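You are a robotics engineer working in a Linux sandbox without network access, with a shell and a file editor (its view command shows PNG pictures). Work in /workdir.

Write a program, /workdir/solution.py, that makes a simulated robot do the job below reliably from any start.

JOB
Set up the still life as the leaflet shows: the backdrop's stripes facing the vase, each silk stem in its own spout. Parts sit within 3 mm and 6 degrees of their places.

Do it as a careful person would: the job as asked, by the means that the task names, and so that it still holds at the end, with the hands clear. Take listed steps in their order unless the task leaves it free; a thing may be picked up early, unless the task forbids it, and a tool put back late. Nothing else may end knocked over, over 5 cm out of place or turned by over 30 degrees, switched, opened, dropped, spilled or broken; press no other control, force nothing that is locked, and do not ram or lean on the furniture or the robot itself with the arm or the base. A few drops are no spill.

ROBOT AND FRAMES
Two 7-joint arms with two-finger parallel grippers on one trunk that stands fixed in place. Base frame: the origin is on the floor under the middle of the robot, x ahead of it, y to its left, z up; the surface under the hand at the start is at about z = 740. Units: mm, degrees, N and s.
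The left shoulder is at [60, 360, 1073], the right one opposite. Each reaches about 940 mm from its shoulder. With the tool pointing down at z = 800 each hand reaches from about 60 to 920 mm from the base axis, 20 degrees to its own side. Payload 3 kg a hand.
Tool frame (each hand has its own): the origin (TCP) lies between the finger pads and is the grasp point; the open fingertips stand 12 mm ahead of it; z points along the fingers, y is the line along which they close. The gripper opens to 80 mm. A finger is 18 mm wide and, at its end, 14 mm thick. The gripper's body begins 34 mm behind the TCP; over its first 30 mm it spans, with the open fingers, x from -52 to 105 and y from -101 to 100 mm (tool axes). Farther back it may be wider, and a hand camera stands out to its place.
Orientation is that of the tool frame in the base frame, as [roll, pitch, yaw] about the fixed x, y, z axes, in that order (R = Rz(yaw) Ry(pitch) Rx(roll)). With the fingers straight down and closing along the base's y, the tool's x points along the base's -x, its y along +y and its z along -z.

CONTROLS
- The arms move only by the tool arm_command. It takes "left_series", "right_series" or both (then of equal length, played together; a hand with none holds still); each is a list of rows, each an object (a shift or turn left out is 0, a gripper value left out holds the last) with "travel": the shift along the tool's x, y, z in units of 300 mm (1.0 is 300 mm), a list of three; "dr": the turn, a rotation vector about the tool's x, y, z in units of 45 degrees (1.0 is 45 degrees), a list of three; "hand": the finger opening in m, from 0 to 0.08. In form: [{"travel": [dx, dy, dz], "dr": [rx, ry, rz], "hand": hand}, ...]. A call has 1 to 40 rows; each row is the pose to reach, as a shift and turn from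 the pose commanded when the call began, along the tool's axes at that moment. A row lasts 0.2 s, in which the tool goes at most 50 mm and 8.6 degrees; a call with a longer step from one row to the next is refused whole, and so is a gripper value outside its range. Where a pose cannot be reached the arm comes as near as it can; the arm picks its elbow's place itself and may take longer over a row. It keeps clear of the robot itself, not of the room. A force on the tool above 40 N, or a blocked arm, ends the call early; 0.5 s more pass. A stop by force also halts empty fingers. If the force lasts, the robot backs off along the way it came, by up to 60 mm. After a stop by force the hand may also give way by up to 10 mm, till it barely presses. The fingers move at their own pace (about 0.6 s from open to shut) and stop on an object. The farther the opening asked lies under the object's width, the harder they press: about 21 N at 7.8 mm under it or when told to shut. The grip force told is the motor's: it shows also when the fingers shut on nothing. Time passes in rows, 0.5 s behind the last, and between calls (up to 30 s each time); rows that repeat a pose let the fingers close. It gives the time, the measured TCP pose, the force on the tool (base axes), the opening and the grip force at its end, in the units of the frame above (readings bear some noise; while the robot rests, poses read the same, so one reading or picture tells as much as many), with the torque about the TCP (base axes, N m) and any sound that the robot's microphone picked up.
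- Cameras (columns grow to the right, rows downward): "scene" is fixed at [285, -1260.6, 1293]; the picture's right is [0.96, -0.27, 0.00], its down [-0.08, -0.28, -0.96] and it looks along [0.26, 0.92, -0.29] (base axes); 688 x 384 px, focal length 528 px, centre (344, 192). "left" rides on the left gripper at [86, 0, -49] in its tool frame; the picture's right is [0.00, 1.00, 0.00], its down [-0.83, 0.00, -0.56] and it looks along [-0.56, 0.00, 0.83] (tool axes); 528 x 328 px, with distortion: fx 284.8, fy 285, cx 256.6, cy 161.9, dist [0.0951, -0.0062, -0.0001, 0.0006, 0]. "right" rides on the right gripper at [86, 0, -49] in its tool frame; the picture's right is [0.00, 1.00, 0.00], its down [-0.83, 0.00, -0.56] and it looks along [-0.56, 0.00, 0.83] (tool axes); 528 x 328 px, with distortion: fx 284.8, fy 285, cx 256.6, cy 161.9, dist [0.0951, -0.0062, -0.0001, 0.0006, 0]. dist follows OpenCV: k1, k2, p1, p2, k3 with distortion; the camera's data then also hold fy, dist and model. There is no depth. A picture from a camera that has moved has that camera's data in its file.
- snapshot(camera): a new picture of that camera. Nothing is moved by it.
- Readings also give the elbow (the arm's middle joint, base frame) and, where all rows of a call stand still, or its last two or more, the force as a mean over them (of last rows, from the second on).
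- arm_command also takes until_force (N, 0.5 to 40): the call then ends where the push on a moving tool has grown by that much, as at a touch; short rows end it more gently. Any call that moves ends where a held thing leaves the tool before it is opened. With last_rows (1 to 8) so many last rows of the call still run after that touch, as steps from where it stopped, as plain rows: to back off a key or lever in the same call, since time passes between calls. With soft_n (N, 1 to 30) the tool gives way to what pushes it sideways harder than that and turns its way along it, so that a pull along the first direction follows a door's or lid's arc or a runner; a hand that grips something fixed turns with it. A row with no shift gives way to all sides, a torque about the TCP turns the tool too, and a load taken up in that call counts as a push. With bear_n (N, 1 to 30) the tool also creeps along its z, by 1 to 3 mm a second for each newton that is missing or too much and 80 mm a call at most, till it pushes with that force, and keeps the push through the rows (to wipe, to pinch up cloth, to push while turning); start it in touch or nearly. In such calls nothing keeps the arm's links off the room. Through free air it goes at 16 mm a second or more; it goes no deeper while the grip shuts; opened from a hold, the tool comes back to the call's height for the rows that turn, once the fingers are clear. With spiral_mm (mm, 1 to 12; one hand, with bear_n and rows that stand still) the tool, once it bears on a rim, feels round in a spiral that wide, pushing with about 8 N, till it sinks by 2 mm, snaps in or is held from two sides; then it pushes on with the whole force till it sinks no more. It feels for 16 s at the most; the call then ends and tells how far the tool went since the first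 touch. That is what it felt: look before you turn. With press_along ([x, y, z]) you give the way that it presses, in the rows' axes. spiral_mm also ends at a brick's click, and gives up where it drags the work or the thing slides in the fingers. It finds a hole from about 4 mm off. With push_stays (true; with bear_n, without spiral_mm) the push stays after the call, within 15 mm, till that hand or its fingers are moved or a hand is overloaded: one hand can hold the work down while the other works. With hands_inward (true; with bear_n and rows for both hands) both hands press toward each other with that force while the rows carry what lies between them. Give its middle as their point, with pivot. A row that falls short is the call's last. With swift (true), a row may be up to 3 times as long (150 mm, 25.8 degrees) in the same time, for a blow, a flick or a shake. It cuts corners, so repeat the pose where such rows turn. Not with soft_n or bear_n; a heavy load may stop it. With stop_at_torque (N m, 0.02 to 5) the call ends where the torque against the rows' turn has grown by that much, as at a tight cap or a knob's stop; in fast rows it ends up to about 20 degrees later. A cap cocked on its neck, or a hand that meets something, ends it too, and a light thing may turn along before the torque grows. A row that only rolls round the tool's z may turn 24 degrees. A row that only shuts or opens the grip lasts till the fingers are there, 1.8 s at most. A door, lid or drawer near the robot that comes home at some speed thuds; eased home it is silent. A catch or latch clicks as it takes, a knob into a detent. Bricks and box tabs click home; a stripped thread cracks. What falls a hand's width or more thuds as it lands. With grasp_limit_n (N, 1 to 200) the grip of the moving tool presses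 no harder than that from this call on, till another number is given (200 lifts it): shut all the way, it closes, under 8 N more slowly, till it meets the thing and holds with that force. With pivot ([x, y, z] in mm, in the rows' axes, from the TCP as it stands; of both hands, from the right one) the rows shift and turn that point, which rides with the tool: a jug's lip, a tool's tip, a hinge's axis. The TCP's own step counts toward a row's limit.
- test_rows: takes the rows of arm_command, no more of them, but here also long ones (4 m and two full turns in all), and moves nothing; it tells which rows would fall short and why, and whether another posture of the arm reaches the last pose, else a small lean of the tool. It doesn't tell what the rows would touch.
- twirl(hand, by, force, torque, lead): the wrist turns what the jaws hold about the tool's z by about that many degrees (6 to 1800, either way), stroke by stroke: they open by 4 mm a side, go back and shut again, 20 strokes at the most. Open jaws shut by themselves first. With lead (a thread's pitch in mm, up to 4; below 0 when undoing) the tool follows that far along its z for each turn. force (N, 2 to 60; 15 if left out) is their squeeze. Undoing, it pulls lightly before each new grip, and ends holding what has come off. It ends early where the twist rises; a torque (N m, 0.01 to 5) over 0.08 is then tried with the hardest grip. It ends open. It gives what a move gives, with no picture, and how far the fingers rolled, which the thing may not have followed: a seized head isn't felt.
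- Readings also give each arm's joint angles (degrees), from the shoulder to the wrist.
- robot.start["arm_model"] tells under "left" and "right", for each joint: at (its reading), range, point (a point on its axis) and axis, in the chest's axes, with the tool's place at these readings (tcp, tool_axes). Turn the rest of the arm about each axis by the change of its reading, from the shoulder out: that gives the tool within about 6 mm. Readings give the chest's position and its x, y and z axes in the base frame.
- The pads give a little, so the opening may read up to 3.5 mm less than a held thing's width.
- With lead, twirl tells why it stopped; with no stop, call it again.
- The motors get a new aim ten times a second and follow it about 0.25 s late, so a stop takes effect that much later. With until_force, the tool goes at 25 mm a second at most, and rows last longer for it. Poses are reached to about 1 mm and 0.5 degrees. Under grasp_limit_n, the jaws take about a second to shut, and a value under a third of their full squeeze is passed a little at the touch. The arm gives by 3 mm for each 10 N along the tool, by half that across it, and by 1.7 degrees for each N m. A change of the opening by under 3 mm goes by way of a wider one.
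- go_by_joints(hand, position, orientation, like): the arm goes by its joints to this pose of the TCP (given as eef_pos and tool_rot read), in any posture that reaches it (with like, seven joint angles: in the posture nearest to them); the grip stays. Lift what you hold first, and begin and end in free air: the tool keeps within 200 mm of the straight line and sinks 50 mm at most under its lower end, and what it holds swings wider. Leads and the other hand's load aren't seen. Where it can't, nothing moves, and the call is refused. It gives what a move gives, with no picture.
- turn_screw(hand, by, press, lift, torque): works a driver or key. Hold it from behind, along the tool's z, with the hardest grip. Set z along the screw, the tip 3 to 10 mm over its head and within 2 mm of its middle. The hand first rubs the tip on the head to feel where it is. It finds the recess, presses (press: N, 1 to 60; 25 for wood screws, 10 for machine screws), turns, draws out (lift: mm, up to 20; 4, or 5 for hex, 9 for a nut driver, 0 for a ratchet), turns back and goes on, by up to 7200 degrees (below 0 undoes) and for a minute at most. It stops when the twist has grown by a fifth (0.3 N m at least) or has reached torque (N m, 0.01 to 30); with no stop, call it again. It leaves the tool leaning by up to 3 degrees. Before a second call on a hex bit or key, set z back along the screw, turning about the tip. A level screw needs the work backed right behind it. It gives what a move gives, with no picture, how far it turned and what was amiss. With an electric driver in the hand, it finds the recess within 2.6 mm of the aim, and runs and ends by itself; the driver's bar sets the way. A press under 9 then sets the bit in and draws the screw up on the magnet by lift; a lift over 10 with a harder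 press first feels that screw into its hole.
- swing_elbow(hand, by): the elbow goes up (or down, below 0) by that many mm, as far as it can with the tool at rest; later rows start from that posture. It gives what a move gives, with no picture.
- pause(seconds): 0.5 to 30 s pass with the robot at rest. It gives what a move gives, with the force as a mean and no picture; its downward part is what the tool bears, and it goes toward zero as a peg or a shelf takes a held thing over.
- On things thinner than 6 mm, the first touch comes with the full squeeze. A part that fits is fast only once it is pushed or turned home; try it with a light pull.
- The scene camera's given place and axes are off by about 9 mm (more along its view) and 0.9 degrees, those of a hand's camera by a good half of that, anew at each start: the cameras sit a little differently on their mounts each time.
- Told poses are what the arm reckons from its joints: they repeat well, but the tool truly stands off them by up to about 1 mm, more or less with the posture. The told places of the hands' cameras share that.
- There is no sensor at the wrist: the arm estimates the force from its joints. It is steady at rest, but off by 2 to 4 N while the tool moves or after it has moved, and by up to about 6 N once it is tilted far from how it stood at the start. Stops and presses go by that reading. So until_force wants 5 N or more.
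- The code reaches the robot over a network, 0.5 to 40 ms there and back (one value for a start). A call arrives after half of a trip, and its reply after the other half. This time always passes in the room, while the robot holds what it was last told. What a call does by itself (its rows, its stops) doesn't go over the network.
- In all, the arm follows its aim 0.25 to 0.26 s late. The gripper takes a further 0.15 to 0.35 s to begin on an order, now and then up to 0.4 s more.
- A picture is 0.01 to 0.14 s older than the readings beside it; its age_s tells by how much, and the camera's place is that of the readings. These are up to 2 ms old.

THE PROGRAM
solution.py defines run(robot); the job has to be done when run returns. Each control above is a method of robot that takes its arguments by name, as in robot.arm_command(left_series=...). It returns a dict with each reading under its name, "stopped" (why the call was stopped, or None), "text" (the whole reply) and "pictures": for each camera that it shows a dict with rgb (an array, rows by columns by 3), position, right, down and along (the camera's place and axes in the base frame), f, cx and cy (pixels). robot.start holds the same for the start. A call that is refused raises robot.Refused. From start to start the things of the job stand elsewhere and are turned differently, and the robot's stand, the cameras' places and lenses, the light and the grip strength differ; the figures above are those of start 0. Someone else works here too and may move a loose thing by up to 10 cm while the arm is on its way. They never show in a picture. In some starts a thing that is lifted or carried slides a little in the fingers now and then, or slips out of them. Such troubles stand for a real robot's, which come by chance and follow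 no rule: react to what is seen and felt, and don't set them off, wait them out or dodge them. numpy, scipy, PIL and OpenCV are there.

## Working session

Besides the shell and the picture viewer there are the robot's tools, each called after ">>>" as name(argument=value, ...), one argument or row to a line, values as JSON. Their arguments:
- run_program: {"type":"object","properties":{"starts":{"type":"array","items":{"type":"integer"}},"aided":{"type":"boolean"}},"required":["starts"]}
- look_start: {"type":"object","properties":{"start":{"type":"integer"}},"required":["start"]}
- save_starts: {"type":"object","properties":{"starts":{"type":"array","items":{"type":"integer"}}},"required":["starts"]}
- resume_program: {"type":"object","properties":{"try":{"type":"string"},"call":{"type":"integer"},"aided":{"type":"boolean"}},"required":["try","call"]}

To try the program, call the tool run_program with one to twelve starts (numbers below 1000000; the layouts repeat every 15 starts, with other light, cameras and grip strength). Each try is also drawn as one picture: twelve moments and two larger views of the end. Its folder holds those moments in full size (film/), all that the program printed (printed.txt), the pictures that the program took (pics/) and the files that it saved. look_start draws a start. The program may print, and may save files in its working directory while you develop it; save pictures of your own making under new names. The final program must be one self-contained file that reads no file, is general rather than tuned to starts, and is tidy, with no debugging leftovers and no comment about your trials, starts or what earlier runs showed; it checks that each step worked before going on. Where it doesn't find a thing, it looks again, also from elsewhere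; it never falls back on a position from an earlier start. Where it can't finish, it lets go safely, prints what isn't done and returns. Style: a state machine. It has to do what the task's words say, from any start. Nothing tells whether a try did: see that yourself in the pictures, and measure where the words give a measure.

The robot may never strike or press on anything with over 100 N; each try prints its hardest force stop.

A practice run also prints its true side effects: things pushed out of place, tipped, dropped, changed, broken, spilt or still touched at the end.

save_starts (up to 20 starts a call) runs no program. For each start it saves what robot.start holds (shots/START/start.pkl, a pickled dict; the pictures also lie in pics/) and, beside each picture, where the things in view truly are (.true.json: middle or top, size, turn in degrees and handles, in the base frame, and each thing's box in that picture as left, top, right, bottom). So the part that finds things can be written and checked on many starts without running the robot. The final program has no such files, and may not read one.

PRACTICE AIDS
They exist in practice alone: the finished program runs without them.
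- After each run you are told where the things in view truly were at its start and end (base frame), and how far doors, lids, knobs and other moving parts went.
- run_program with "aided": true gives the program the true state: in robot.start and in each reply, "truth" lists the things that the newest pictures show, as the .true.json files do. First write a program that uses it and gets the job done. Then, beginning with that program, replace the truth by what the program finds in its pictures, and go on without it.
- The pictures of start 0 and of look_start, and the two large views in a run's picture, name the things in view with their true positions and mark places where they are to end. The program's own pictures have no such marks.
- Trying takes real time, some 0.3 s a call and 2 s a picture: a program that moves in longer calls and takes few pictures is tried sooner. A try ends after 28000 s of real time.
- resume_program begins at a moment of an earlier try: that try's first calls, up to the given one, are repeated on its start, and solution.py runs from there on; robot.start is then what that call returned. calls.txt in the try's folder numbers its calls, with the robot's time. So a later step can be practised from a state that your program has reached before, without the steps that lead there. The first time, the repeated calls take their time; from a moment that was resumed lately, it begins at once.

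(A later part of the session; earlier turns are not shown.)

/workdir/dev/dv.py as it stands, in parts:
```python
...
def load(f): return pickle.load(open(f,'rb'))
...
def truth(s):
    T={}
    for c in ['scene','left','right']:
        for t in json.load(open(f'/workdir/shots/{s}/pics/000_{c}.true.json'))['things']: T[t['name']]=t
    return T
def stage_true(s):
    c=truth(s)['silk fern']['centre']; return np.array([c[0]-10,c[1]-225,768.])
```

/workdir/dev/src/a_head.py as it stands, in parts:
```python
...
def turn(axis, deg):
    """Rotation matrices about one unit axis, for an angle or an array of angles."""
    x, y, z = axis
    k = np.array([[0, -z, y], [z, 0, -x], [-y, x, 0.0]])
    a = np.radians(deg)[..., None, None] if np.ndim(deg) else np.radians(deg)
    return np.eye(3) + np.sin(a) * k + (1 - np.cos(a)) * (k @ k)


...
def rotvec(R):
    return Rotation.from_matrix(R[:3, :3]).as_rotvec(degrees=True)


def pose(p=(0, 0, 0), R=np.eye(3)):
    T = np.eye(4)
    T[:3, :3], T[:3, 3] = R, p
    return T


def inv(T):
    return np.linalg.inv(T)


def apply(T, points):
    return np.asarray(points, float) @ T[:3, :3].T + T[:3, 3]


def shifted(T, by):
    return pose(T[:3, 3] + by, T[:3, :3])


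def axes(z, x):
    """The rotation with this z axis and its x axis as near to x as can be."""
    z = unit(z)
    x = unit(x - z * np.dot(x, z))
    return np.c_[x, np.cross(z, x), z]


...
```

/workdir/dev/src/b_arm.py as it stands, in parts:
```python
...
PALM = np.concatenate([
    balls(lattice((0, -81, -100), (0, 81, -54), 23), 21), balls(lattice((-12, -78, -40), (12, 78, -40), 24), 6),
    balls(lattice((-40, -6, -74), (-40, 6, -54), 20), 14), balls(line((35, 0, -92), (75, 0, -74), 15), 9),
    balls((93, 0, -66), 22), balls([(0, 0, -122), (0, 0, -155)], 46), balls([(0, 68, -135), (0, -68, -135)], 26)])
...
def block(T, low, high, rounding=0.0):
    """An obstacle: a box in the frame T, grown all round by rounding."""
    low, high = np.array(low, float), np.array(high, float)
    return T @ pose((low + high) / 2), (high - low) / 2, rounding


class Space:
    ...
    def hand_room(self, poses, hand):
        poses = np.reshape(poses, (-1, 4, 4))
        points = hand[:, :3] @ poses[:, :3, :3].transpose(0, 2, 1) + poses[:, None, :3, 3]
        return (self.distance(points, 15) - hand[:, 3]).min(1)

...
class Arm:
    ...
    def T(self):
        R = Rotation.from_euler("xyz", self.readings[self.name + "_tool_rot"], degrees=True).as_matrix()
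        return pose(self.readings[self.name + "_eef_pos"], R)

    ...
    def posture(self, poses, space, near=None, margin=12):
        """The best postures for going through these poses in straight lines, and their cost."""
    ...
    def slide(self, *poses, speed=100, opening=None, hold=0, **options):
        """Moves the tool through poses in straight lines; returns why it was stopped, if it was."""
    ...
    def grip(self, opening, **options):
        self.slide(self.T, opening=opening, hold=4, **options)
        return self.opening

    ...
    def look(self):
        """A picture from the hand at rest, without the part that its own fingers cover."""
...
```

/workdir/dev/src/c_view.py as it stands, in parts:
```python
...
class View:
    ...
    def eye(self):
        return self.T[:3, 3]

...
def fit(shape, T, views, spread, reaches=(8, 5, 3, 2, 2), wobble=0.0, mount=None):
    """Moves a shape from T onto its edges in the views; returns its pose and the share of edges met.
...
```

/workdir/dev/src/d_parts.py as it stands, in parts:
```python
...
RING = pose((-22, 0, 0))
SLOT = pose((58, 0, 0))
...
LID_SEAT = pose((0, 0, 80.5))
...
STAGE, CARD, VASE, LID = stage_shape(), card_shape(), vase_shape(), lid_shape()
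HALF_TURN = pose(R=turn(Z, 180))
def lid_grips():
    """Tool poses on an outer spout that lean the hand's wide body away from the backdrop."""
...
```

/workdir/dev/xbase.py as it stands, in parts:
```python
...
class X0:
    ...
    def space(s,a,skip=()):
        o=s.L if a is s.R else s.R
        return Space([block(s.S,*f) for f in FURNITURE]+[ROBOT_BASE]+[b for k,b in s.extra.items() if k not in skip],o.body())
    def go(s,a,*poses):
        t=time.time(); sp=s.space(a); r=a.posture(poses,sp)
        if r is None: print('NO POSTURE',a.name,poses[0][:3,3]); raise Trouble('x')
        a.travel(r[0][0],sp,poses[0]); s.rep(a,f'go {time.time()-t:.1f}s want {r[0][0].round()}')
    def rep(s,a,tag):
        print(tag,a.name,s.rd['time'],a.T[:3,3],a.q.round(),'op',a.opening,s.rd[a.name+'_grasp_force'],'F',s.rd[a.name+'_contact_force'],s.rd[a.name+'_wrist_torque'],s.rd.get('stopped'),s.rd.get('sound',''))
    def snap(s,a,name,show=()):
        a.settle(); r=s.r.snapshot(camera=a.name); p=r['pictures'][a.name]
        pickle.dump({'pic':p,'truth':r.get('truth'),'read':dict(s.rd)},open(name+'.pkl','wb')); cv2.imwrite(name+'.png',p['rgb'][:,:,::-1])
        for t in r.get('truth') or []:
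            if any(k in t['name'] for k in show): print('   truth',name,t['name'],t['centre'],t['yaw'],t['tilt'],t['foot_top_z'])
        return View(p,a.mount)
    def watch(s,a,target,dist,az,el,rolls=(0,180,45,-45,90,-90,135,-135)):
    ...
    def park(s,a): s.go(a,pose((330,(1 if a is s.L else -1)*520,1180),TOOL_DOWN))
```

```bash
cd /workdir/dev; cat build.sh xbase.py x1.py dv.py mont.py
```

```text
#!/bin/bash
# build.sh [extra file]: concatenates the sources into solution.py
cd /workdir/dev; if [ -n "$1" ]; then cat src/[a-y]_*.py "$@" > ../solution.py; else cat src/*.py > ../solution.py; fi; python3 -m py_compile ../solution.py; wc -l ../solution.py
import pickle,time
np.set_printoptions(suppress=True,precision=2,linewidth=170)
class X0:
    def __init__(s,robot):
        s.r=robot; rd={k:v for k,v in robot.start.items() if k!='pictures'}; s.rd=rd
        s.arm={h:Arm(robot,h,rd) for h in HANDS}; s.L,s.R=s.arm['left'],s.arm['right']
        s.R.mount=pose([-0.2,2.27,2.44],from_rotvec([0.22,0.18,0.24])); s.L.mount=pose([1.25,2.06,5.95],from_rotvec([0,-.16,-.29]))
        s.S=pose((655,-25,768)); s.extra={'leaflet':block(s.S@pose((190,-250,-28),turn(Y,36)),(0,-220,0),(150,220,335))}
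    def space(s,a,skip=()):
        o=s.L if a is s.R else s.R
        return Space([block(s.S,*f) for f in FURNITURE]+[ROBOT_BASE]+[b for k,b in s.extra.items() if k not in skip],o.body())
    def go(s,a,*poses):
        t=time.time(); sp=s.space(a); r=a.posture(poses,sp)
        if r is None: print('NO POSTURE',a.name,poses[0][:3,3]); raise Trouble('x')
        a.travel(r[0][0],sp,poses[0]); s.rep(a,f'go {time.time()-t:.1f}s want {r[0][0].round()}')
    def rep(s,a,tag):
        print(tag,a.name,s.rd['time'],a.T[:3,3],a.q.round(),'op',a.opening,s.rd[a.name+'_grasp_force'],'F',s.rd[a.name+'_contact_force'],s.rd[a.name+'_wrist_torque'],s.rd.get('stopped'),s.rd.get('sound',''))
    def snap(s,a,name,show=()):
        a.settle(); r=s.r.snapshot(camera=a.name); p=r['pictures'][a.name]
        pickle.dump({'pic':p,'truth':r.get('truth'),'read':dict(s.rd)},open(name+'.pkl','wb')); cv2.imwrite(name+'.png',p['rgb'][:,:,::-1])
        for t in r.get('truth') or []:
            if any(k in t['name'] for k in show): print('   truth',name,t['name'],t['centre'],t['yaw'],t['tilt'],t['foot_top_z'])
        return View(p,a.mount)
    def watch(s,a,target,dist,az,el,rolls=(0,180,45,-45,90,-90,135,-135)):
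        d=turn(Z,az)@turn(Y,el)@X; best=None; sp=s.space(a)
        for ro in rolls:
            T=pose(np.array(target)-d*dist,axes(d,turn(Z,az)@Y)@turn(Z,ro))@inv(CAMERA)
            if sp.hand_room(T,a.hand)[0]<15: continue
            r=a.posture([T],sp)
            if r and (best is None or r[1]<best[0]): best=(r[1],T)
        if best is None: print('NO WATCH',az,el); return False
        s.go(a,best[1]); return True
    def park(s,a): s.go(a,pose((330,(1 if a is s.L else -1)*520,1180),TOOL_DOWN))
def run(robot):
    x=X0(robot); L,R,S=x.L,x.R,x.S
    C0=S@HOLDER; x.extra['card']=block(C0,(-5,-130,0),(5,130,250))
    x.extra['leaves']=block(S,(-120,200,0),(20,250,150))
    x.extra['vase']=block(pose((483,-76,752),turn(Z,43)),(-10,-35,0),(10,35,75),20)
    x.park(L)
    x.watch(R,apply(C0,(0,0,150)),330,80,25); x.snap(R,'card_0')
    x.watch(R,apply(C0,(0,0,150)),330,45,30); x.snap(R,'card_1')
    x.watch(R,apply(S,(-50,225,80)),230,20,20); x.snap(R,'leaf_0')
    x.park(R)
    G=pose((0,0,232),axes(-Z,-Y))
    P=shifted(C0@G,(0,-3,0))
    L.grip(40)
    x.go(L,shifted(P,50*Z),P,shifted(P,100*Z)); x.snap(L,'card_2')
    L.slide(P,until_force=8); x.rep(L,'down'); L.grip(0); x.rep(L,'grip'); x.snap(L,'card_3')
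    L.slide(shifted(P,(0,3,0)),shifted(P,(0,3,40)),speed=40); x.rep(L,'lift')
    L.slide(shifted(P,(0,3,190)),speed=150); x.rep(L,'lift')
    del x.extra['card']; L.load=balls(apply(inv(G),lattice((0,-130,0),(0,130,230),30)),6)
    C1=S@SLOT
    x.go(L,shifted(C1@G,45*Z),C1@G)
    x.watch(R,apply(C1,(0,0,45)),290,0,30); x.snap(R,'card_4',['backdrop']); x.snap(L,'card_5')
    L.slide(shifted(C1@G,27*Z),hold=3); x.rep(L,'hover'); x.snap(R,'card_6',['backdrop'])
    L.slide(shifted(C1@G,-2*Z),until_force=6); x.rep(L,'in'); x.snap(R,'card_7',['backdrop'])
    L.grip(30); x.snap(R,'card_8',['backdrop']); L.slide(shifted(L.T,60*Z)); x.snap(R,'card_9',['backdrop'])
    L.load=NOTHING
import pickle,glob,json,os,time
for _f in sorted(glob.glob('/workdir/dev/src/[a-y]_*.py')): exec(compile(open(_f).read(),_f,'exec'))
np.set_printoptions(suppress=True,precision=2,linewidth=170)
from mont import mont
def load(f): return pickle.load(open(f,'rb'))
def draw(view,items,s=2,crop=None):
    im=cv2.resize(np.clip(view.raw,0,255).astype(np.uint8)[:,:,::-1],None,fx=s,fy=s,interpolation=cv2.INTER_CUBIC)
    allp=[]
    for shape,T in items:
        for pts,al,col,w in shape.features(view,T):
            px=view.project(pts); px=px[view.shows(px)]; allp.append(px)
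            for p in px: cv2.circle(im,tuple(np.round(((p+.5)*s-.5)*8).astype(int)),6,(0,0,255) if w==0 else (255,0,0),-1,cv2.LINE_AA,3)
    if crop:
        c=np.concatenate(allp); c=((c.min(0)+c.max(0))/2*s).astype(int); x=np.clip(c[0]-crop[0]//2,0,im.shape[1]-crop[0]); y=np.clip(c[1]-crop[1]//2,0,im.shape[0]-crop[1]); im=im[y:y+crop[1],x:x+crop[0]]
    return im
def rect(v,o,a,b,n,m,step):
    g=np.array(o,float)+np.arange(n)[None,:,None]*step*np.array(a,float)+np.arange(m)[:,None,None]*step*np.array(b,float)
    uv=v.project(g).astype(np.float32); return cv2.remap(np.clip(v.raw,0,255).astype(np.uint8),uv[...,0],uv[...,1],cv2.INTER_CUBIC)[:,:,::-1]
def grid(im,step,s=10):
    im=im.copy(); n=int(round(s/step)); o=im.copy()
    for k in range(0,im.shape[1],n): o[:,k]=(0,0,255) if k//n%5==0 else (255,255,0)
    for k in range(0,im.shape[0],n): o[k,:]=(0,0,255) if k//n%5==0 else (255,255,0)
    return cv2.addWeighted(im,.7,o,.3,0)
def shapefit(make,par,T,views,names=None,iters=4,reach=2.5,fixed=()):
    """offline: refine shape parameters"""
    par=np.array(par,float)
    for it in range(iters):
        JJ=[];rr=[];ww=[]
        for v in views:
            base=list(make(par).features(v,T))
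            alts=[]
            for k in range(len(par)):
                q=par.copy(); q[k]+=.05; alts.append(list(make(q).features(v,T)))
            for i,f in enumerate(base):
                pts,sl,off,st=feel_edges(v,*f,reach)
                if len(pts)==0: continue
                J=np.zeros((len(pts),len(par)))
                for k in range(len(par)):
                    P2,A2=alts[k][i][:2]
                    if len(P2)==0: continue
                    j=np.argmin(((pts[:,None]-P2[None])**2).sum(-1),1); d=P2[j]-pts; d-=A2[j]*(d*A2[j]).sum(1)[:,None]
                    x=(d*sl).sum(1)/.05; J[:,k]=np.where(norm(d)<.5,x,0)
                JJ.append(J); rr.append(off); ww.append(np.minimum(st/max(np.median(st),.008),1)**2)
        J=np.concatenate(JJ); r=np.concatenate(rr); w0=np.concatenate(ww); st=np.zeros(len(par))
        reg=np.array([1e6 if k in fixed else .5 for k in range(len(par))])
        for sc in (2,1,.6,.6):
            w=w0/(1+((r-J@st)/sc)**2)**2; st=np.linalg.solve((J.T*w)@J+np.diag(reg),(J.T*w)@r)
        par+=st
    return par
def truth(s):
    T={}
    for c in ['scene','left','right']:
        for t in json.load(open(f'/workdir/shots/{s}/pics/000_{c}.true.json'))['things']: T[t['name']]=t
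    return T
def stage_true(s):
    c=truth(s)['silk fern']['centre']; return np.array([c[0]-10,c[1]-225,768.])
import sys,cv2,numpy as np
def mont(files,out,cols=2,scale=1.0,rot=False):
    ims=[cv2.imread(f) if isinstance(f,str) else f for f in files]
    if rot: ims=[i[::-1,::-1] for i in ims]
    ims=[cv2.resize(i,None,fx=scale,fy=scale,interpolation=cv2.INTER_CUBIC if scale>1 else cv2.INTER_AREA) for i in ims]
    h=max(i.shape[0] for i in ims); w=max(i.shape[1] for i in ims)
    rows=(len(ims)+cols-1)//cols
    W=np.zeros((rows*h,cols*w,3),np.uint8)
    for k,i in enumerate(ims): W[k//cols*h:k//cols*h+i.shape[0],k%cols*w:k%cols*w+i.shape[1]]=i
    cv2.imwrite(out,W)
if __name__=='__main__':
    mont(sys.argv[5:],sys.argv[1],int(sys.argv[2]),float(sys.argv[3]),sys.argv[4]=='r')
```

View /workdir/start0/pics/000_scene.png

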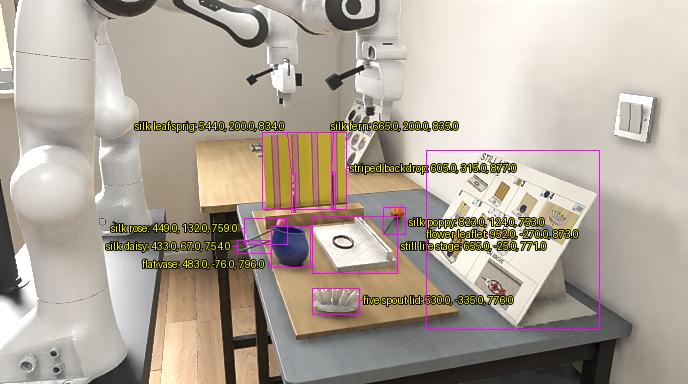

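```bash
cd /workdir; ls runs runs/005_start0 shots/0/pics; python3 dev/mont.py /tmp/m.png 3 1 r runs/005_start0/card_*.png runs/005_start0/leaf_0.png; cat shots/0/pics/000_scene.true.json | head -c 3500
```

```text
runs:
002_start0
003_start0
004_start0
005_start0

runs/005_start0:
calls.txt
card_0.pkl
card_0.png
card_1.pkl
card_1.png
card_2.pkl
card_2.png
card_3.pkl
card_3.png
card_4.pkl
card_4.png
card_5.pkl
card_5.png
card_6.pkl
card_6.png
card_7.pkl
card_7.png
card_8.pkl
card_8.png
card_9.pkl
card_9.png
film
film.png
leaf_0.pkl
leaf_0.png
pics
printed.txt
solution.py

shots/0/pics:
000_left.json
000_left.png
000_left.true.json
000_right.json
000_right.png
000_right.true.json
000_scene.json
000_scene.png
000_scene.true.json
{"time_s": 0.0, "things": [{"name": "striped backdrop", "centre": [605.0, 315.0, 877.0], "size": [260.0, 3.0, 250.0], "yaw": 0.0, "tilt": 2, "foot_top_z": [752.0, 1002.0], "box": [262, 132, 346, 209]}, {"name": "flat vase", "centre": [483.0, -76.0, 796.0], "size": [110.0, 56.0, 88.0], "yaw": 133.0, "tilt": 0, "foot_top_z": [752.0, 840.0], "box": [271, 226, 310, 267]}, {"name": "five spout lid", "centre": [530.0, -335.0, 776.0], "size": [97.0, 46.0, 48.0], "yaw": -21.0, "tilt": 0, "foot_top_z": [752.0, 800.0], "box": [312, 288, 359, 314]}, {"name": "silk fern", "centre": [665.0, 200.0, 835.0], "size": [46.0, 5.0, 158.0], "yaw": -90.0, "tilt": 0, "foot_top_z": [756.0, 914.0], "box": [331, 172, 335, 208]}, {"name": "silk daisy", "centre": [433.0, 67.0, 754.0], "size": [48.0, 48.0, 148.0], "yaw": 86.0, "tilt": 73, "foot_top_z": [707.0, 801.0], "box": [237, 240, 271, 253]}, {"name": "silk rose", "centre": [449.0, 132.0, 759.0], "size": [42.0, 42.0, 135.0], "yaw": 4.0, "tilt": 76, "foot_top_z": [722.0, 796.0], "box": [244, 218, 287, 244]}, {"name": "silk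 poppy", "centre": [823.0, 124.0, 753.0], "size": [41.0, 42.0, 153.0], "yaw": 149.0, "tilt": 82, "foot_top_z": [713.0, 793.0], "box": [383, 207, 405, 234]}, {"name": "silk leaf sprig", "centre": [544.0, 200.0, 834.0], "size": [43.0, 5.0, 155.0], "yaw": -90.0, "tilt": 1, "foot_top_z": [756.0, 911.0], "box": [291, 173, 295, 212]}, {"name": "still life stage", "centre": [655.0, -25.0, 771.0], "size": [280.0, 150.0, 38.0], "yaw": -90.0, "tilt": 0, "foot_top_z": [752.0, 790.0], "box": [312, 216, 397, 273]}, {"name": "flower leaflet", "centre": [952.0, -270.0, 873.0], "size": [420.0, 193.0, 265.0], "yaw": -89.0, "tilt": 0, "foot_top_z": [740.0, 1005.0], "box": [426, 150, 599, 329]}]}
```

View /tmp/m.png

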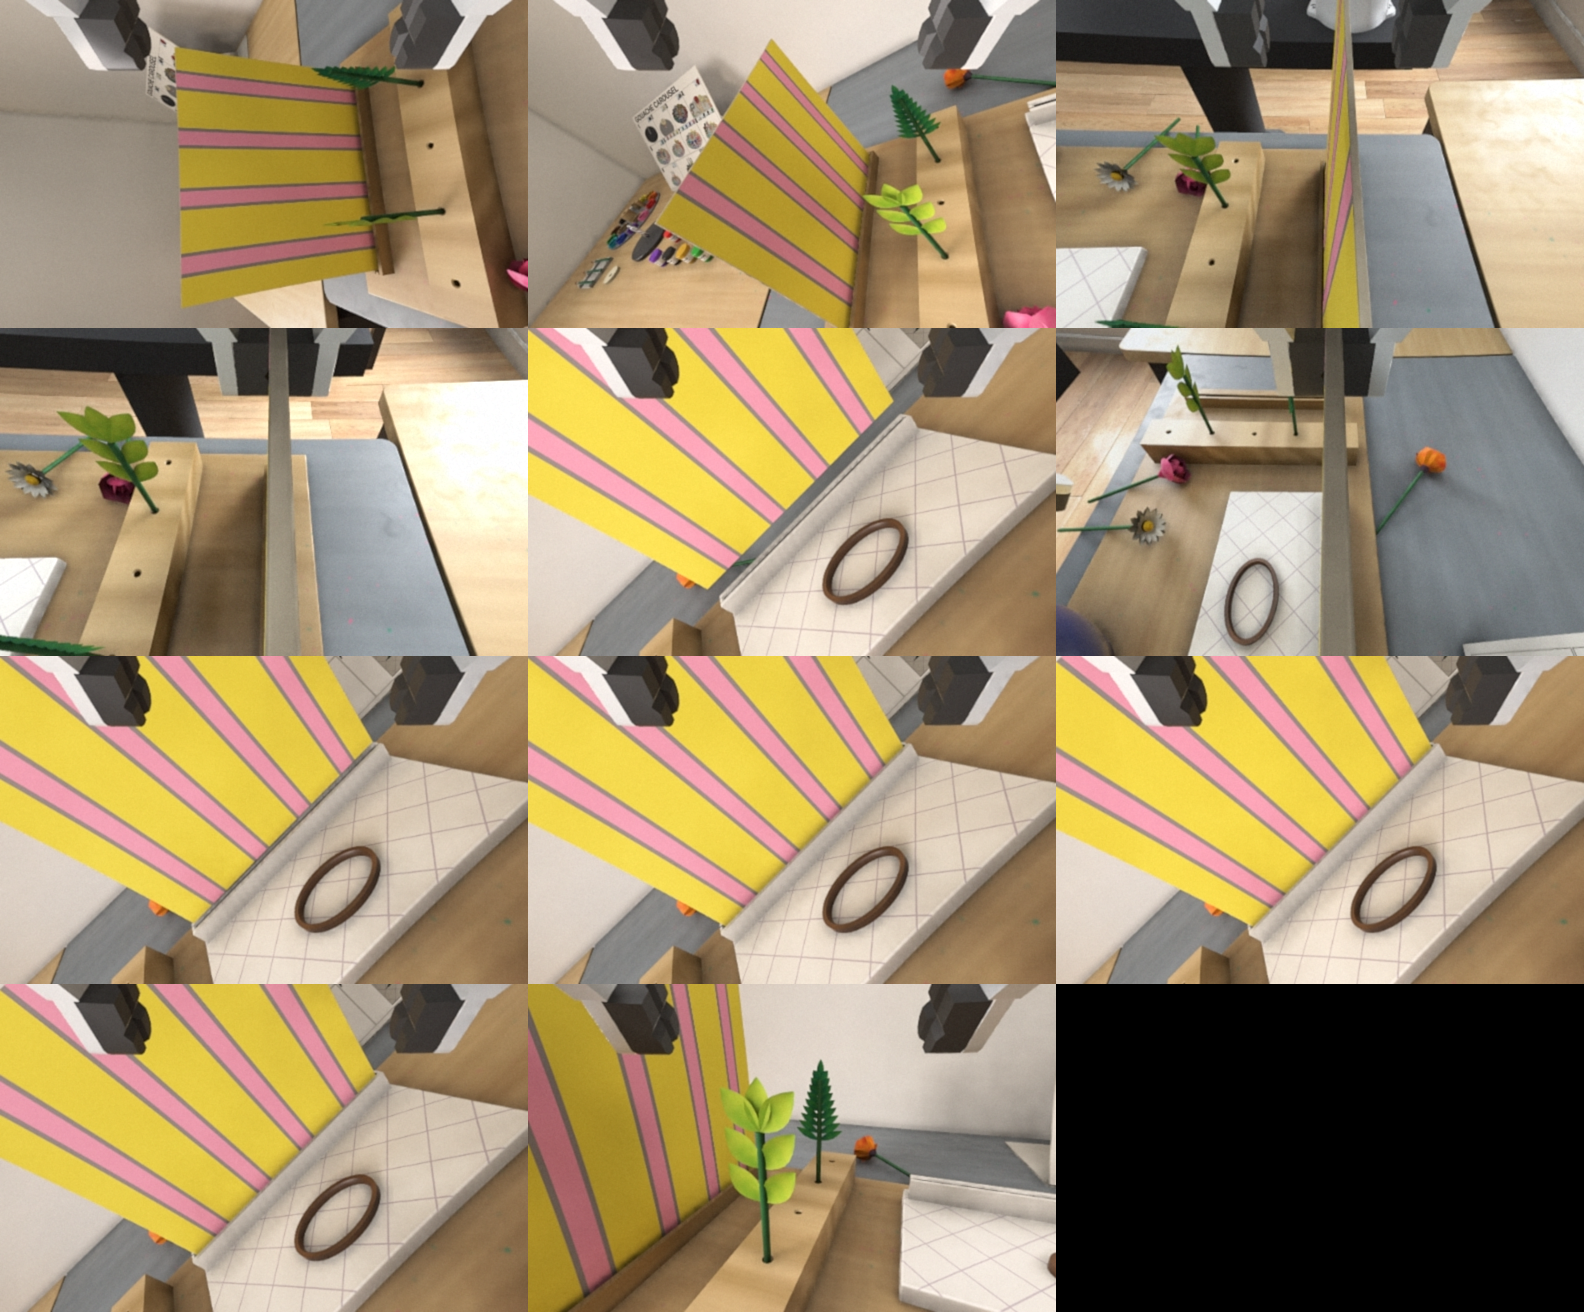

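```bash
cd /workdir/dev; cat ../runs/005_start0/calls.txt | tail -32; cat ../runs/005_start0/printed.txt | cut -c1-220 | tail -22; python3 - <<'E'
from dv import *
for s in range(15):
    t=truth(s); S=stage_true(s)
    print(s,S,[ (np.array(t[k]['centre'])-S,t[k]['yaw'],t[k]['tilt']) for k in ('striped backdrop','flat vase','five spout lid') if k in t])
E
```

```text
6 8.1 s pause
7 8.1 s snapshot
8 11.4 s go_by_joints
9 12.4 s pause
10 12.4 s snapshot
11 15.9 s go_by_joints
12 16.9 s go_by_joints
13 19.1 s arm_command
14 23.4 s go_by_joints
15 24.4 s pause
16 24.5 s snapshot
17 27.0 s arm_command
18 28.9 s arm_command
19 28.9 s snapshot
20 30.6 s arm_command
21 32.1 s arm_command
22 34.1 s go_by_joints
23 41.2 s go_by_joints
24 44.9 s go_by_joints
25 46.7 s go_by_joints
26 47.7 s pause
27 47.7 s snapshot
28 48.8 s pause
29 48.8 s snapshot
30 50.1 s arm_command
31 50.1 s snapshot
32 51.3 s arm_command
33 51.3 s snapshot
34 53.3 s arm_command
35 53.3 s snapshot
36 54.4 s arm_command
37 54.4 s snapshot
go 1.4s want [-12. -47. -13. 142. -10.  84. -20.] left 1.7 [ 329.7  519.6 1179.5] [-12. -47. -14. 142. -10.  84. -20.] op 80.1 0.0 F [-1.2, -0.5, -0.5] [0.01, -0.12, 0.17] None 
go 1.4s want [ 14.  39.  14.  87.  65.  75. -17.] right 4.0 [ 609.9   92.4 1003.9] [ 14.  38.  14.  87.  65.  75. -17.] op 80.1 0.1 F [0.2, -0.2, 1.1] [-0.06, 0.03, 0.31] None 
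go 1.5s want [ 23.  13.  28. 117.  45.  22.  -2.] right 7.0 [ 490.4  156.  1049.3] [ 24.  13.  27. 117.  44.  22.  -1.] op 80.1 0.0 F [0.5, 0.5, -0.2] [-0.19, 0.09, 0.06] None 
go 2.4s want [ 42.  24.   8. 114. -64.  21.  85.] right 11.4 [494.5 160.1 937.5] [ 43.  24.   7. 114. -64.  21.  85.] op 80.1 0.0 F [0.6, 0.6, -1.8] [-0.06, 0.0, -0.06] None 
go 2.9s want [ -2. -49. -20. 142. -15.  85. -14.] right 16.9 [ 329.5 -520.4 1179.8] [ -3. -48. -20. 142. -15.  85. -14.] op 80.1 0.0 F [0.0, 0.0, 0.9] [-0.12, 0.02, 0.21] None 
go 3.0s want [  33.    2.  -29.  122.    1.   56. -176.] left 23.4 [ 604.7  311.5 1033.5] [  27.    2.  -22.  122.    1.   56. -176.] op 39.9 0.0 F [0.0, 0.8, 2.4] [-0.11, 0.08, 0.01] None 
down left 27.0 [605.2 312.  984.6] [  26.    6.  -21.  125.    3.   49. -177.] op 39.9 0.1 F [-0.6, -0.5, 1.8] [-0.08, -0.11, 0.11] None 
grip left 28.9 [605.2 311.9 984.6] [  26.    6.  -21.  125.    3.   49. -177.] op 2.8 20.9 F [-0.7, -1.5, 3.1] [-0.05, -0.12, 0.12] None 
lift left 30.6 [ 604.9  315.3 1024.2] [  26.    3.  -21.  122.    1.   55. -176.] op 2.8 20.9 F [0.5, -0.2, -1.4] [-0.03, 0.22, 0.09] None 
lift left 32.1 [ 604.7  314.3 1173.6] [  25.   -3.  -20.  107.   -1.   76. -174.] op 2.8 20.9 F [0.6, 0.2, -1.2] [-0.06, 0.23, 0.12] None 
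go 10.0s want [ 63.  68. -81.  54.  67.  96. 100.] left 41.2 [ 713.   -25.1 1044.5] [ 62.  65. -75.  54.  61.  94. 101.] op 2.8 21.1 F [0.6, 1.6, -0.7] [-0.33, 0.06, 0.13] None 
go 5.9s want [  -3.   19.   26.  120. -134.   -5. -173.] right 46.7 [554.5 -55.1 940.3] [  -2.   19.   25.  120. -137.   -5. -170.] op 80.1 0.0 F [1.7, -0.6, -0.2] [-0.06, 0.15, 0.03] None 
   truth card_4 striped backdrop [713.0, -26.0, 937.0] -90.0 0 [812.0, 1063.0]
hover left 50.1 [ 713.   -25.3 1027. ] [ 64.  65. -75.  57.  62.  91. 100.] op 2.8 21.2 F [0.1, -1.1, 2.2] [-0.11, 0.18, 0.08] None 
   truth card_6 striped backdrop [713.0, -26.0, 920.0] -90.0 0 [794.0, 1045.0]
in left 51.3 [ 713.2  -24.7 1020.2] [ 64.  66. -74.  58.  61.  90. 100.] op 2.8 20.8 F [0.3, -1.5, -0.9] [0.08, 0.12, 0.17] stopped in row 1 (left hand): the force on the tool changed by as much as was asked; the command
   truth card_7 striped backdrop [713.0, -25.0, 913.0] -90.0 0 [788.0, 1039.0]
   truth card_8 striped backdrop [707.0, -26.0, 893.0] -90.0 3 [768.0, 1018.0]
   truth card_9 striped backdrop [707.0, -26.0, 893.0] -90.0 3 [768.0, 1018.0]
0 [655. -25. 768.] [(array([-50., 340., 109.]), 0.0, 2), (array([-172.,  -51.,   28.]), 133.0, 0), (array([-125., -310.,    8.]), -21.0, 0)]
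1 [655. -75. 768.] [(array([-50., 340., 109.]), 0.0, 2), (array([  20., -245.,   28.]), 78.0, 0), (array([-192.,  -82.,    8.]), -139.0, 0)]
2 [755.  25. 768.] [(array([-50., 340., 109.]), 0.0, 2), (array([  14., -288.,   28.]), 178.0, 0), (array([-211., -206.,    8.]), -120.0, 0)]
3 [655.  25. 768.] [(array([-50., 340., 109.]), 0.0, 2), (array([  -4., -326.,   28.]), 97.0, 0), (array([-167., -333.,    8.]), -138.0, 0)]
4 [655.  75. 768.] [(array([-50., 340., 109.]), 0.0, 2), (array([-179., -191.,   28.]), 132.0, 0), (array([-156., -320.,    8.]), -159.0, 0)]
5 [705. -75. 768.] [(array([-50., 340., 109.]), 0.0, 2), (array([-201., -157.,   28.]), 19.0, 0), (array([-236.,  -48.,    3.]), -68.0, 29)]
6 [605.  75. 768.] [(array([-50., 340., 109.]), 0.0, 2), (array([   8., -366.,   28.]), 86.0, 0), (array([-173., -318.,    8.]), -118.0, 0)]
7 [655.  25. 768.] [(array([-50., 340., 109.]), 0.0, 2), (array([-147.,  -60.,   28.]), 168.0, 0), (array([ -90., -308.,    8.]), -55.0, 0)]
8 [ 655. -125.  768.] [(array([-50., 340., 109.]), 0.0, 2), (array([  87., -237.,   28.]), -121.0, 0), (array([142., -98.,   0.]), 89.0, 27)]
9 [755. -75. 768.] [(array([-50., 340., 109.]), 0.0, 2), (array([-131.,  -47.,   28.]), 84.0, 0), (array([ -32., -223.,    8.]), 142.0, 0)]
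10 [ 655. -125.  768.] [(array([-50., 340., 109.]), 0.0, 2), (array([ -34., -369.,   28.]), 1.0, 0), (array([  22., -270.,    8.]), -76.0, 0)]
11 [705.  25. 768.] [(array([-50., 340., 109.]), 0.0, 2), (array([-214.,  -59.,   28.]), -103.0, 0), (array([-124., -326.,    8.]), -127.0, 0)]
12 [755.  25. 768.] [(array([-50., 339., 109.]), 0.0, 2), (array([ -30., -325.,   28.]), 95.0, 0), (array([-132.,  -11.,    8.]), 71.0, 0)]
13 [705. -25. 768.] [(array([-50., 340., 109.]), 0.0, 2), (array([  47., -351.,   28.]), -151.0, 0), (array([-123., -161.,    8.]), -105.0, 0)]
14 [655.  25. 768.] [(array([-50., 340., 109.]), 0.0, 2), (array([  21., -218.,   28.]), 69.0, 0), (array([-140., -131.,    8.]), -46.0, 0)]
```

```bash
cd /workdir/dev; python3 - <<'E'
import re
s=open('xbase.py').read()
s=s.replace("s.r=robot; rd=","s.r=robot\n        if 'arm_model' not in robot.start: robot.start['arm_model']=pickle.load(open('/workdir/shots/0/start.pkl','rb'))['arm_model']\n        rd=")
open('xbase.py','w').write(s)
E
cat > x2.py <<'E'
def run(robot):
    print(robot.start.keys())
    x=X0(robot); L,R,S=x.L,x.R,x.S
    x.extra['leaves']=block(S,(-120,200,0),(20,250,150))
    x.extra['vase']=block(pose((483,-76,752),turn(Z,43)),(-10,-35,0),(10,35,75),20)
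    G=pose((0,0,232),axes(-Z,-Y)); C1=S@SLOT
    x.rep(L,'start')
    for z in (24,22,20,18,14,8,3,1,0,-1,-2):
        L.slide(shifted(C1@G,(0,0.7,z)),speed=20,hold=3); x.rep(L,f'z{z}')
    x.snap(R,'card_7',['backdrop'])
    L.slide(shifted(C1@G,(0,0.7,0)),speed=20,hold=3); x.rep(L,'back')
    L.grip(10); x.snap(R,'card_8',['backdrop']); L.grip(30); L.slide(shifted(L.T,60*Z)); x.snap(R,'card_9',['backdrop'])
    x.extra['card']=block(C1,(-2,-130,0),(2,130,250))
    x.park(L)
    V=pose((483,-76,752),turn(Z,44))
    x.watch(R,apply(V,(0,0,60)),260,20,50); v1=x.snap(R,'vase_0',['vase'])
    V,sh=fit(VASE,V,[v1],[5,5,.3,.1,.1,5]); print(V[:3,3],rotvec(V),sh)
    x.park(R)
    x.watch(L,apply(V,(0,0,80)),330,-60,20); x.snap(L,'vase_1')
    del x.extra['vase']
    GV=pose((0,0,84),axes(-Z,-X))
    R.grip(10)
    x.go(R,shifted(V@GV,60*Z),V@GV); x.snap(R,'vase_2')
    R.slide(V@GV,speed=60,hold=2); x.rep(R,'in'); x.snap(L,'vase_3',['vase'])
    R.grip(80); x.rep(R,'open'); x.snap(L,'vase_4',['vase']); x.snap(R,'vase_5')
    R.slide(shifted(R.T,50*Z),speed=40,hold=3); x.rep(R,'lift'); x.snap(L,'vase_6',['vase']); x.snap(R,'vase_7')
E
./build.sh xbase.py x2.py
```

```text
817 ../solution.py
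```

>>> resume_program(
  try="005_start0",
  call=30,
  aided=true,
)

```text
start 0: the program ran to its end; ended at 105 s after 38 calls; force stops 0; side effects: sl vase is still touched; picture: runs/006_start0/film.png
truly, at the start (base frame, mm): striped backdrop middle [605.0, 315.0, 877.0], turned 0.0 degrees; flat vase middle [483.0, -76.0, 796.0], turned 133.0 degrees; five spout lid middle [530.0, -335.0, 776.0], turned -21.0 degrees; silk fern middle [665.0, 200.0, 835.0], turned -90.0 degrees; silk daisy middle [433.0, 67.0, 754.0], turned 86.0 degrees; silk rose middle [449.0, 132.0, 759.0], turned 4.0 degrees; silk poppy middle [823.0, 124.0, 753.0], turned 149.0 degrees; silk leaf sprig middle [544.0, 200.0, 834.0], turned -90.0 degrees; still life stage middle [655.0, -25.0, 771.0], turned -90.0 degrees; flower leaflet middle [952.0, -270.0, 873.0], turned -89.0 degrees
truly, at the end (base frame, mm): striped backdrop middle [708.0, -25.0, 893.0], turned -90.0 degrees; flat vase middle [485.0, -76.0, 846.0], turned 134.0 degrees; five spout lid middle [530.0, -335.0, 776.0], turned -21.0 degrees; silk fern middle [665.0, 200.0, 835.0], turned -90.0 degrees; silk daisy middle [433.0, 67.0, 754.0], turned 86.0 degrees; silk rose middle [448.0, 132.0, 759.0], turned 4.0 degrees; silk poppy middle [823.0, 124.0, 753.0], turned 149.0 degrees; still life board middle [605.0, -25.0, 766.0], turned -90.0 degrees; still life stage middle [655.0, -25.0, 771.0], turned -90.0 degrees
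5  -24.3 1001.2] [ 65.  68. -75.  59.  63.  90.  99.] op 2.8 21.1 F [-0.7, -1.0, -0.1] [-0.01, -0.07, 0.1] None 
z0 left 62.5 [ 712.5  -25.2 1000.5] [ 66.  67. -75.  60.  63.  89.  98.] op 2.8 20.9 F [-0.5, 1.3, 0.2] [-0.03, -0.11, 0.17] None 
z-1 left 63.9 [ 712.6  -25.  1000.5] [ 66.  67. -75.  60.  63.  89.  98.] op 2.8 21.4 F [0.3, -1.3, 3.9] [0.08, 0.04, 0.2] None 
z-2 left 65.2 [ 713.2  -24.8 1000.3] [ 65.  67. -75.  60.  63.  89.  99.] op 2.8 21.3 F [-0.3, -3.0, 7.5] [-0.05, -0.11, -0.05] None 
   truth card_7 striped backdrop [713.0, -25.0, 893.0] -90.0 0 [768.0, 1018.0]
back left 66.5 [ 713.4  -24.6 1000.3] [ 65.  67. -75.  60.  63.  89.  99.] op 2.8 20.9 F [-0.5, -2.3, 7.0] [-0.29, 0.0, -0.01] None 
   truth card_8 striped backdrop [711.0, -25.0, 893.0] -90.0 1 [768.0, 1018.0]
   truth card_9 striped backdrop [708.0, -25.0, 893.0] -90.0 2 [768.0, 1018.0]
go 2.7s want [ -2. -49. -20. 142. -15.  85. -14.] left 76.1 [ 330.3  519.9 1180.2] [ -2. -49. -20. 142. -15.  85. -14.] op 29.7 0.1 F [0.6, -1.2, 0.6] [0.03, -0.05, -0.08] None 
go 4.1s want [ 22.  -9.  26. 147. -34.  45.  16.] right 81.4 [390.9 -76.9 962.5] [ 21. -10.  28. 148. -33.  45.  16.] op 80.1 0.1 F [-1.0, -0.8, 0.4] [0.06, -0.06, 0.12] None 
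   truth vase_0 flat vase [483.0, -76.0, 796.0] 134.0 0 [752.0, 840.0]
[484.85 -74.75 751.92] [ 0.    0.   45.04] 0.6455696202531646
go 1.6s want [ -7. -48. -17. 142. -12.  84. -17.] right 84.4 [ 329.9 -520.1 1180.4] [ -7. -47. -17. 142. -12.  84. -18.] op 80.1 0.1 F [-1.3, 0.5, 0.6] [-0.01, -0.08, -0.11] None 
go 2.5s want [ 10.   7.  -4. 152.  85.  75. -56.] left 87.5 [409.5 142.9 914.5] [ 11.   7.  -5. 152.  84.  75. -56.] op 29.7 0.0 F [-3.1, -3.4, 2.7] [-0.12, 0.11, 0.26] None 
go 2.0s want [ 19.  10.  14. 135.  -4.  35.  -8.] right 93.3 [484.8 -74.1 895.9] [ 22.  10.  12. 135.  -4.  35.  -8.] op 9.8 0.1 F [-1.0, 0.3, 1.7] [-0.05, -0.23, 0.02] None 
in right 96.5 [484.6 -75.  835.6] [ 20.  18.  13. 135.  -9.  27.  -5.] op 9.8 0.1 F [-1.1, -0.6, 0.5] [-0.05, -0.03, 0.06] None 
   truth vase_3 flat vase [483.0, -76.0, 796.0] 134.0 0 [752.0, 840.0]
open right 102.8 [484.5 -75.  835.3] [ 20.  18.  13. 135.  -9.  27.  -5.] op 41.6 0.0 F [-0.8, 0.0, 0.5] [-0.09, 0.02, -0.02] None 
   truth vase_4 flat vase [484.0, -76.0, 796.0] 134.0 0 [752.0, 841.0]
lift right 105.4 [484.8 -74.9 885.3] [ 19.  12.  15. 135.  -5.  33.  -8.] op 41.6 0.0 F [0.0, 1.4, -1.1] [-0.11, 0.16, -0.14] None 
   truth vase_6 flat vase [485.0, -76.0, 846.0] 134.0 0 [802.0, 891.0]
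```

```bash
cd /workdir; head -14 runs/006_start0/printed.txt | cut -c1-200; python3 dev/mont.py /tmp/m.png 3 1 r runs/006_start0/vase_*.png runs/006_start0/card_9.png; cat runs/006_start0/calls.txt | tail -42 | tr '\n' ';'
```

```text
dict_keys(['stopped', 'text', 'time', 'left_eef_pos', 'left_tool_rot', 'left_contact_force', 'left_mean force', 'left_wrist_torque', 'left_opening', 'left_grasp_force', 'left_joint angles', 'left_elbo
start left 50.1 [ 713.1  -25.1 1026.8] [ 64.  65. -75.  57.  62.  91. 100.] op 2.8 21.3 F [0.1, -1.1, 2.2] [-0.11, 0.18, 0.08] None 
z24 left 51.4 [ 713.2  -24.  1024.9] [ 64.  66. -75.  57.  61.  91. 100.] op 2.8 21.1 F [0.6, -0.5, -0.3] [-0.07, 0.18, 0.14] None 
z22 left 52.8 [ 712.6  -24.5 1021.8] [ 64.  66. -74.  58.  61.  91. 100.] op 2.8 21.1 F [-0.2, -0.8, -1.2] [-0.1, -0.01, 0.16] None 
z20 left 54.1 [ 712.8  -24.2 1019.9] [ 64.  66. -74.  58.  62.  91.  99.] op 2.8 21.2 F [-0.9, 0.2, -0.2] [-0.24, -0.16, 0.14] None 
z18 left 55.4 [ 713.3  -24.1 1018.1] [ 64.  66. -74.  58.  61.  91. 100.] op 2.8 20.6 F [-0.3, -1.7, 0.3] [-0.07, 0.02, 0.06] None 
z14 left 56.9 [ 713.4  -24.  1013.6] [ 64.  66. -74.  58.  61.  90. 100.] op 2.8 21.1 F [-0.3, -0.6, -0.5] [-0.19, 0.03, -0.1] None 
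z8 left 58.4 [ 712.3  -24.4 1008.1] [ 66.  67. -76.  60.  63.  90.  99.] op 2.8 21.5 F [-1.3, -0.4, 0.6] [-0.08, 0.04, 0.06] None 
z3 left 59.9 [ 713.2  -24.2 1003.1] [ 65.  68. -75.  59.  63.  90.  99.] op 2.8 20.6 F [-0.2, -2.0, -0.9] [0.02, -0.12, 0.24] None 
z1 left 61.2 [ 713.5  -24.3 1001.2] [ 65.  68. -75.  59.  63.  90.  99.] op 2.8 21.1 F [-0.7, -1.0, -0.1] [-0.01, -0.07, 0.1] None 
z0 left 62.5 [ 712.5  -25.2 1000.5] [ 66.  67. -75.  60.  63.  89.  98.] op 2.8 20.9 F [-0.5, 1.3, 0.2] [-0.03, -0.11, 0.17] None 
z-1 left 63.9 [ 712.6  -25.  1000.5] [ 66.  67. -75.  60.  63.  89.  98.] op 2.8 21.4 F [0.3, -1.3, 3.9] [0.08, 0.04, 0.2] None 
z-2 left 65.2 [ 713.2  -24.8 1000.3] [ 65.  67. -75.  60.  63.  89.  99.] op 2.8 21.3 F [-0.3, -3.0, 7.5] [-0.05, -0.11, -0.05] None 
   truth card_7 striped backdrop [713.0, -25.0, 893.0] -90.0 0 [768.0, 1018.0]
27 47.7 s snapshot;28 48.8 s pause;29 48.8 s snapshot;30 50.1 s arm_command;31 51.4 s arm_command;32 52.8 s arm_command;33 54.1 s arm_command;34 55.4 s arm_command;35 56.9 s arm_command;36 58.4 s arm_command;37 59.9 s arm_command;38 61.2 s arm_command;39 62.5 s arm_command;40 63.9 s arm_command;41 65.2 s arm_command;42 65.2 s snapshot;43 66.5 s arm_command;44 68.9 s arm_command;45 68.9 s snapshot;46 70.8 s arm_command;47 72.2 s arm_command;48 72.2 s snapshot;49 76.1 s go_by_joints;50 81.4 s go_by_joints;51 82.4 s pause;52 82.4 s snapshot;53 84.4 s go_by_joints;54 87.5 s go_by_joints;55 88.5 s pause;56 88.5 s snapshot;57 90.8 s arm_command;58 93.3 s go_by_joints;59 94.3 s pause;60 94.4 s snapshot;61 96.5 s arm_command;62 96.5 s snapshot;63 102.8 s arm_command;64 102.9 s snapshot;65 102.9 s snapshot;66 105.4 s arm_command;67 105.4 s snapshot;68 105.5 s snapshot;
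```

View /tmp/m.png

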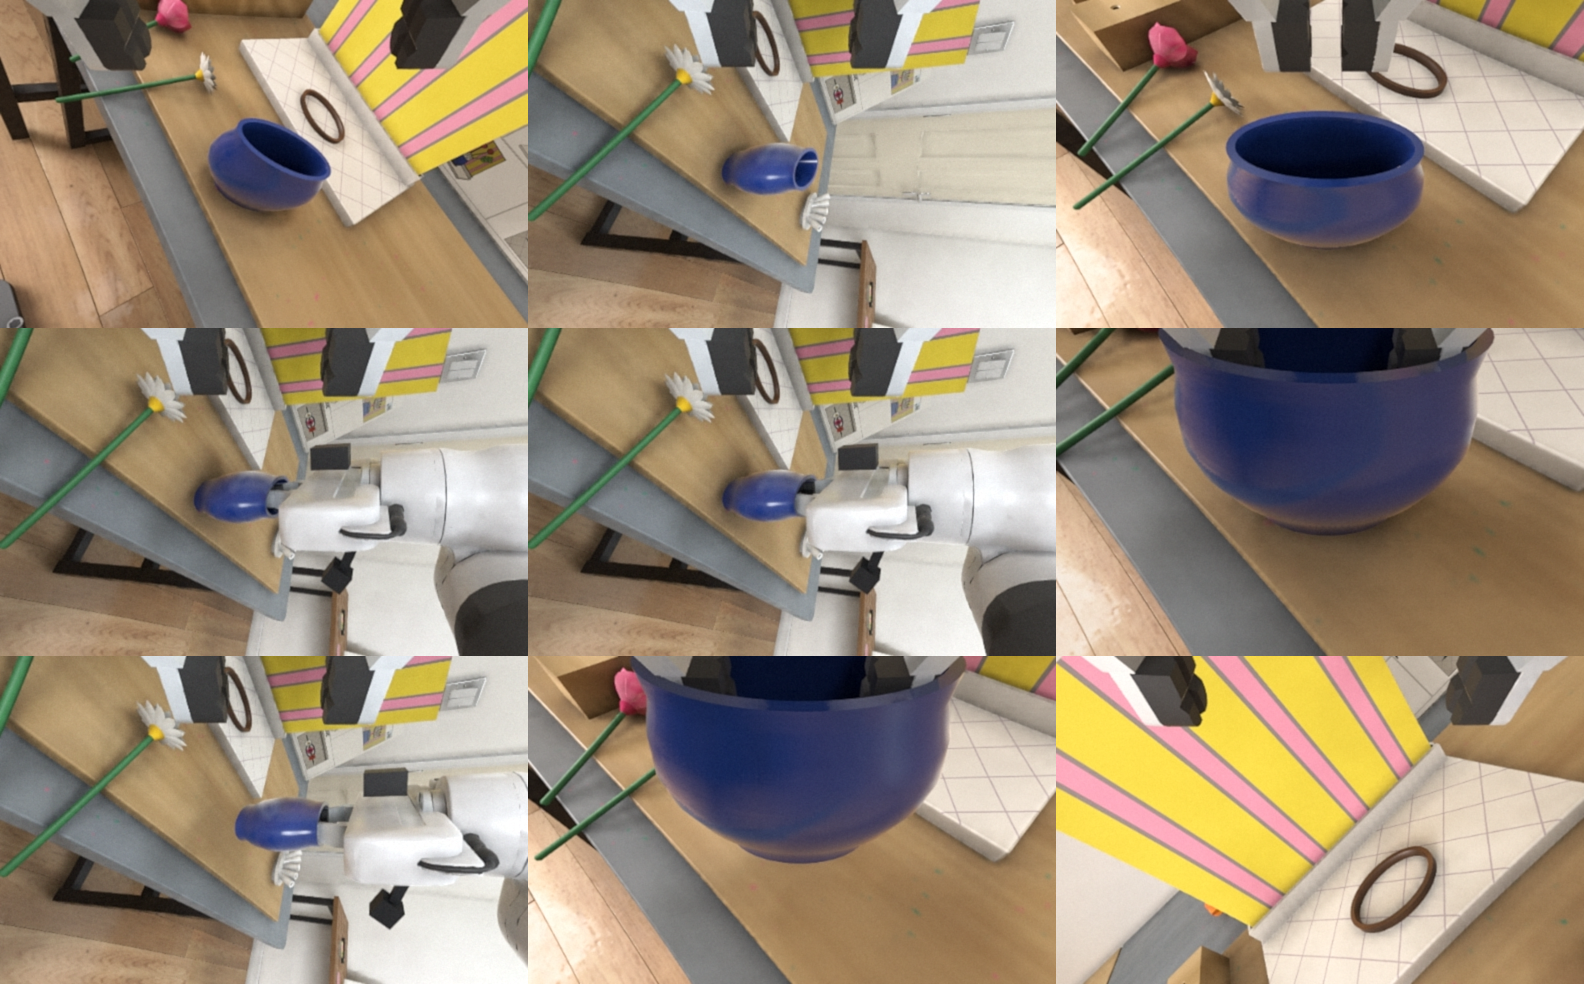

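```bash
cd /workdir/dev; cat > x3.py <<'E'
def run(robot):
    x=X0(robot); L,R,S=x.L,x.R,x.S
    C1=S@SLOT
    x.extra['leaves']=block(S,(-120,200,0),(20,250,150))
    x.extra['card']=block(C1,(-14,-130,0),(8,130,250))
    GV=pose((0,0,84),axes(-Z,-X))
    v=R.look(); V=R.T@inv(GV)
    V,sh=fit(VASE,V,[v],[2,2,3,3,3,3]); print('in hand',(inv(R.T)@V)[:3,3],rotvec(inv(R.T@inv(GV))@V),sh)
    x.park(L)
    V1=S@RING; H=inv(R.T)@V
    R.slide(shifted(V1@GV,(-20,0,40)),shifted(V1@GV,12*Z),hold=3); x.rep(R,'over'); x.snap(R,'vase_0',['vase'])
    for z in (6,3,1,0,-1):
        R.slide(shifted(V1@GV,z*Z),speed=20,hold=3); x.rep(R,f'z{z}')
    x.snap(R,'vase_1',['vase'])
    R.grip(20); x.rep(R,'rel');R.slide(shifted(R.T,60*Z),hold=3); x.snap(R,'vase_2',['vase'])
    x.extra['vase']=block(V1,(-10,-35,0),(10,35,70),19)
    D=pose((530,-335,752),turn(Z,-111))
    x.watch(R,apply(D,(0,0,30)),200,0,60); v1=x.snap(R,'lid_0',['lid'])
    x.watch(R,apply(D,(0,0,30)),200,-50,45); v2=x.snap(R,'lid_1',['lid'])
    D,sh=fit(LID,D,[v1,v2],[5,5,2,2,2,5]); print(D[:3,3],rotvec(D),sh)
    D1=V1@LID_SEAT
    best=None; sp=x.space(R)
    for k,g in enumerate(lid_grips()):
      for flip in (np.eye(4),HALF_TURN):
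        place=D1@g; pick=D@flip@g
        room=sp.hand_room(place,PALM)[0]
        a=R.posture([shifted(pick,-50*pick[:3,2]),pick],sp); b=R.posture([shifted(place,40*Z),place],sp)
        print(k,room,a and a[1],b and b[1], place[:3,2],place[:3,0])
        if a and b and room>3 and (best is None or a[1]+b[1]<best[0]): best=(a[1]+b[1],g,pick,place)
    _,g,pick,place=best
    R.grip(20)
    x.go(R,shifted(pick,-50*pick[:3,2]),pick); x.snap(R,'lid_2')
    R.slide(pick,speed=50,hold=3); x.rep(R,'at'); x.snap(R,'lid_3',['lid'])
    R.grip(0); x.rep(R,'grip'); x.snap(R,'lid_4',['lid'])
    R.slide(shifted(R.T,60*Z),speed=50,hold=3); x.rep(R,'lift'); v=x.snap(R,'lid_5',['lid'])
    Dh,sh=fit(LID,R.T@inv(g),[R.look()],[3,3,3,6,6,6]); E=inv(R.T@inv(g))@Dh; print('in hand',E[:3,3],rotvec(E),sh)
    x.watch(L,Dh[:3,3],300,-60,25); x.snap(L,'lid_6',['lid'])
E
./build.sh xbase.py x3.py
```

```text
828 ../solution.py
```

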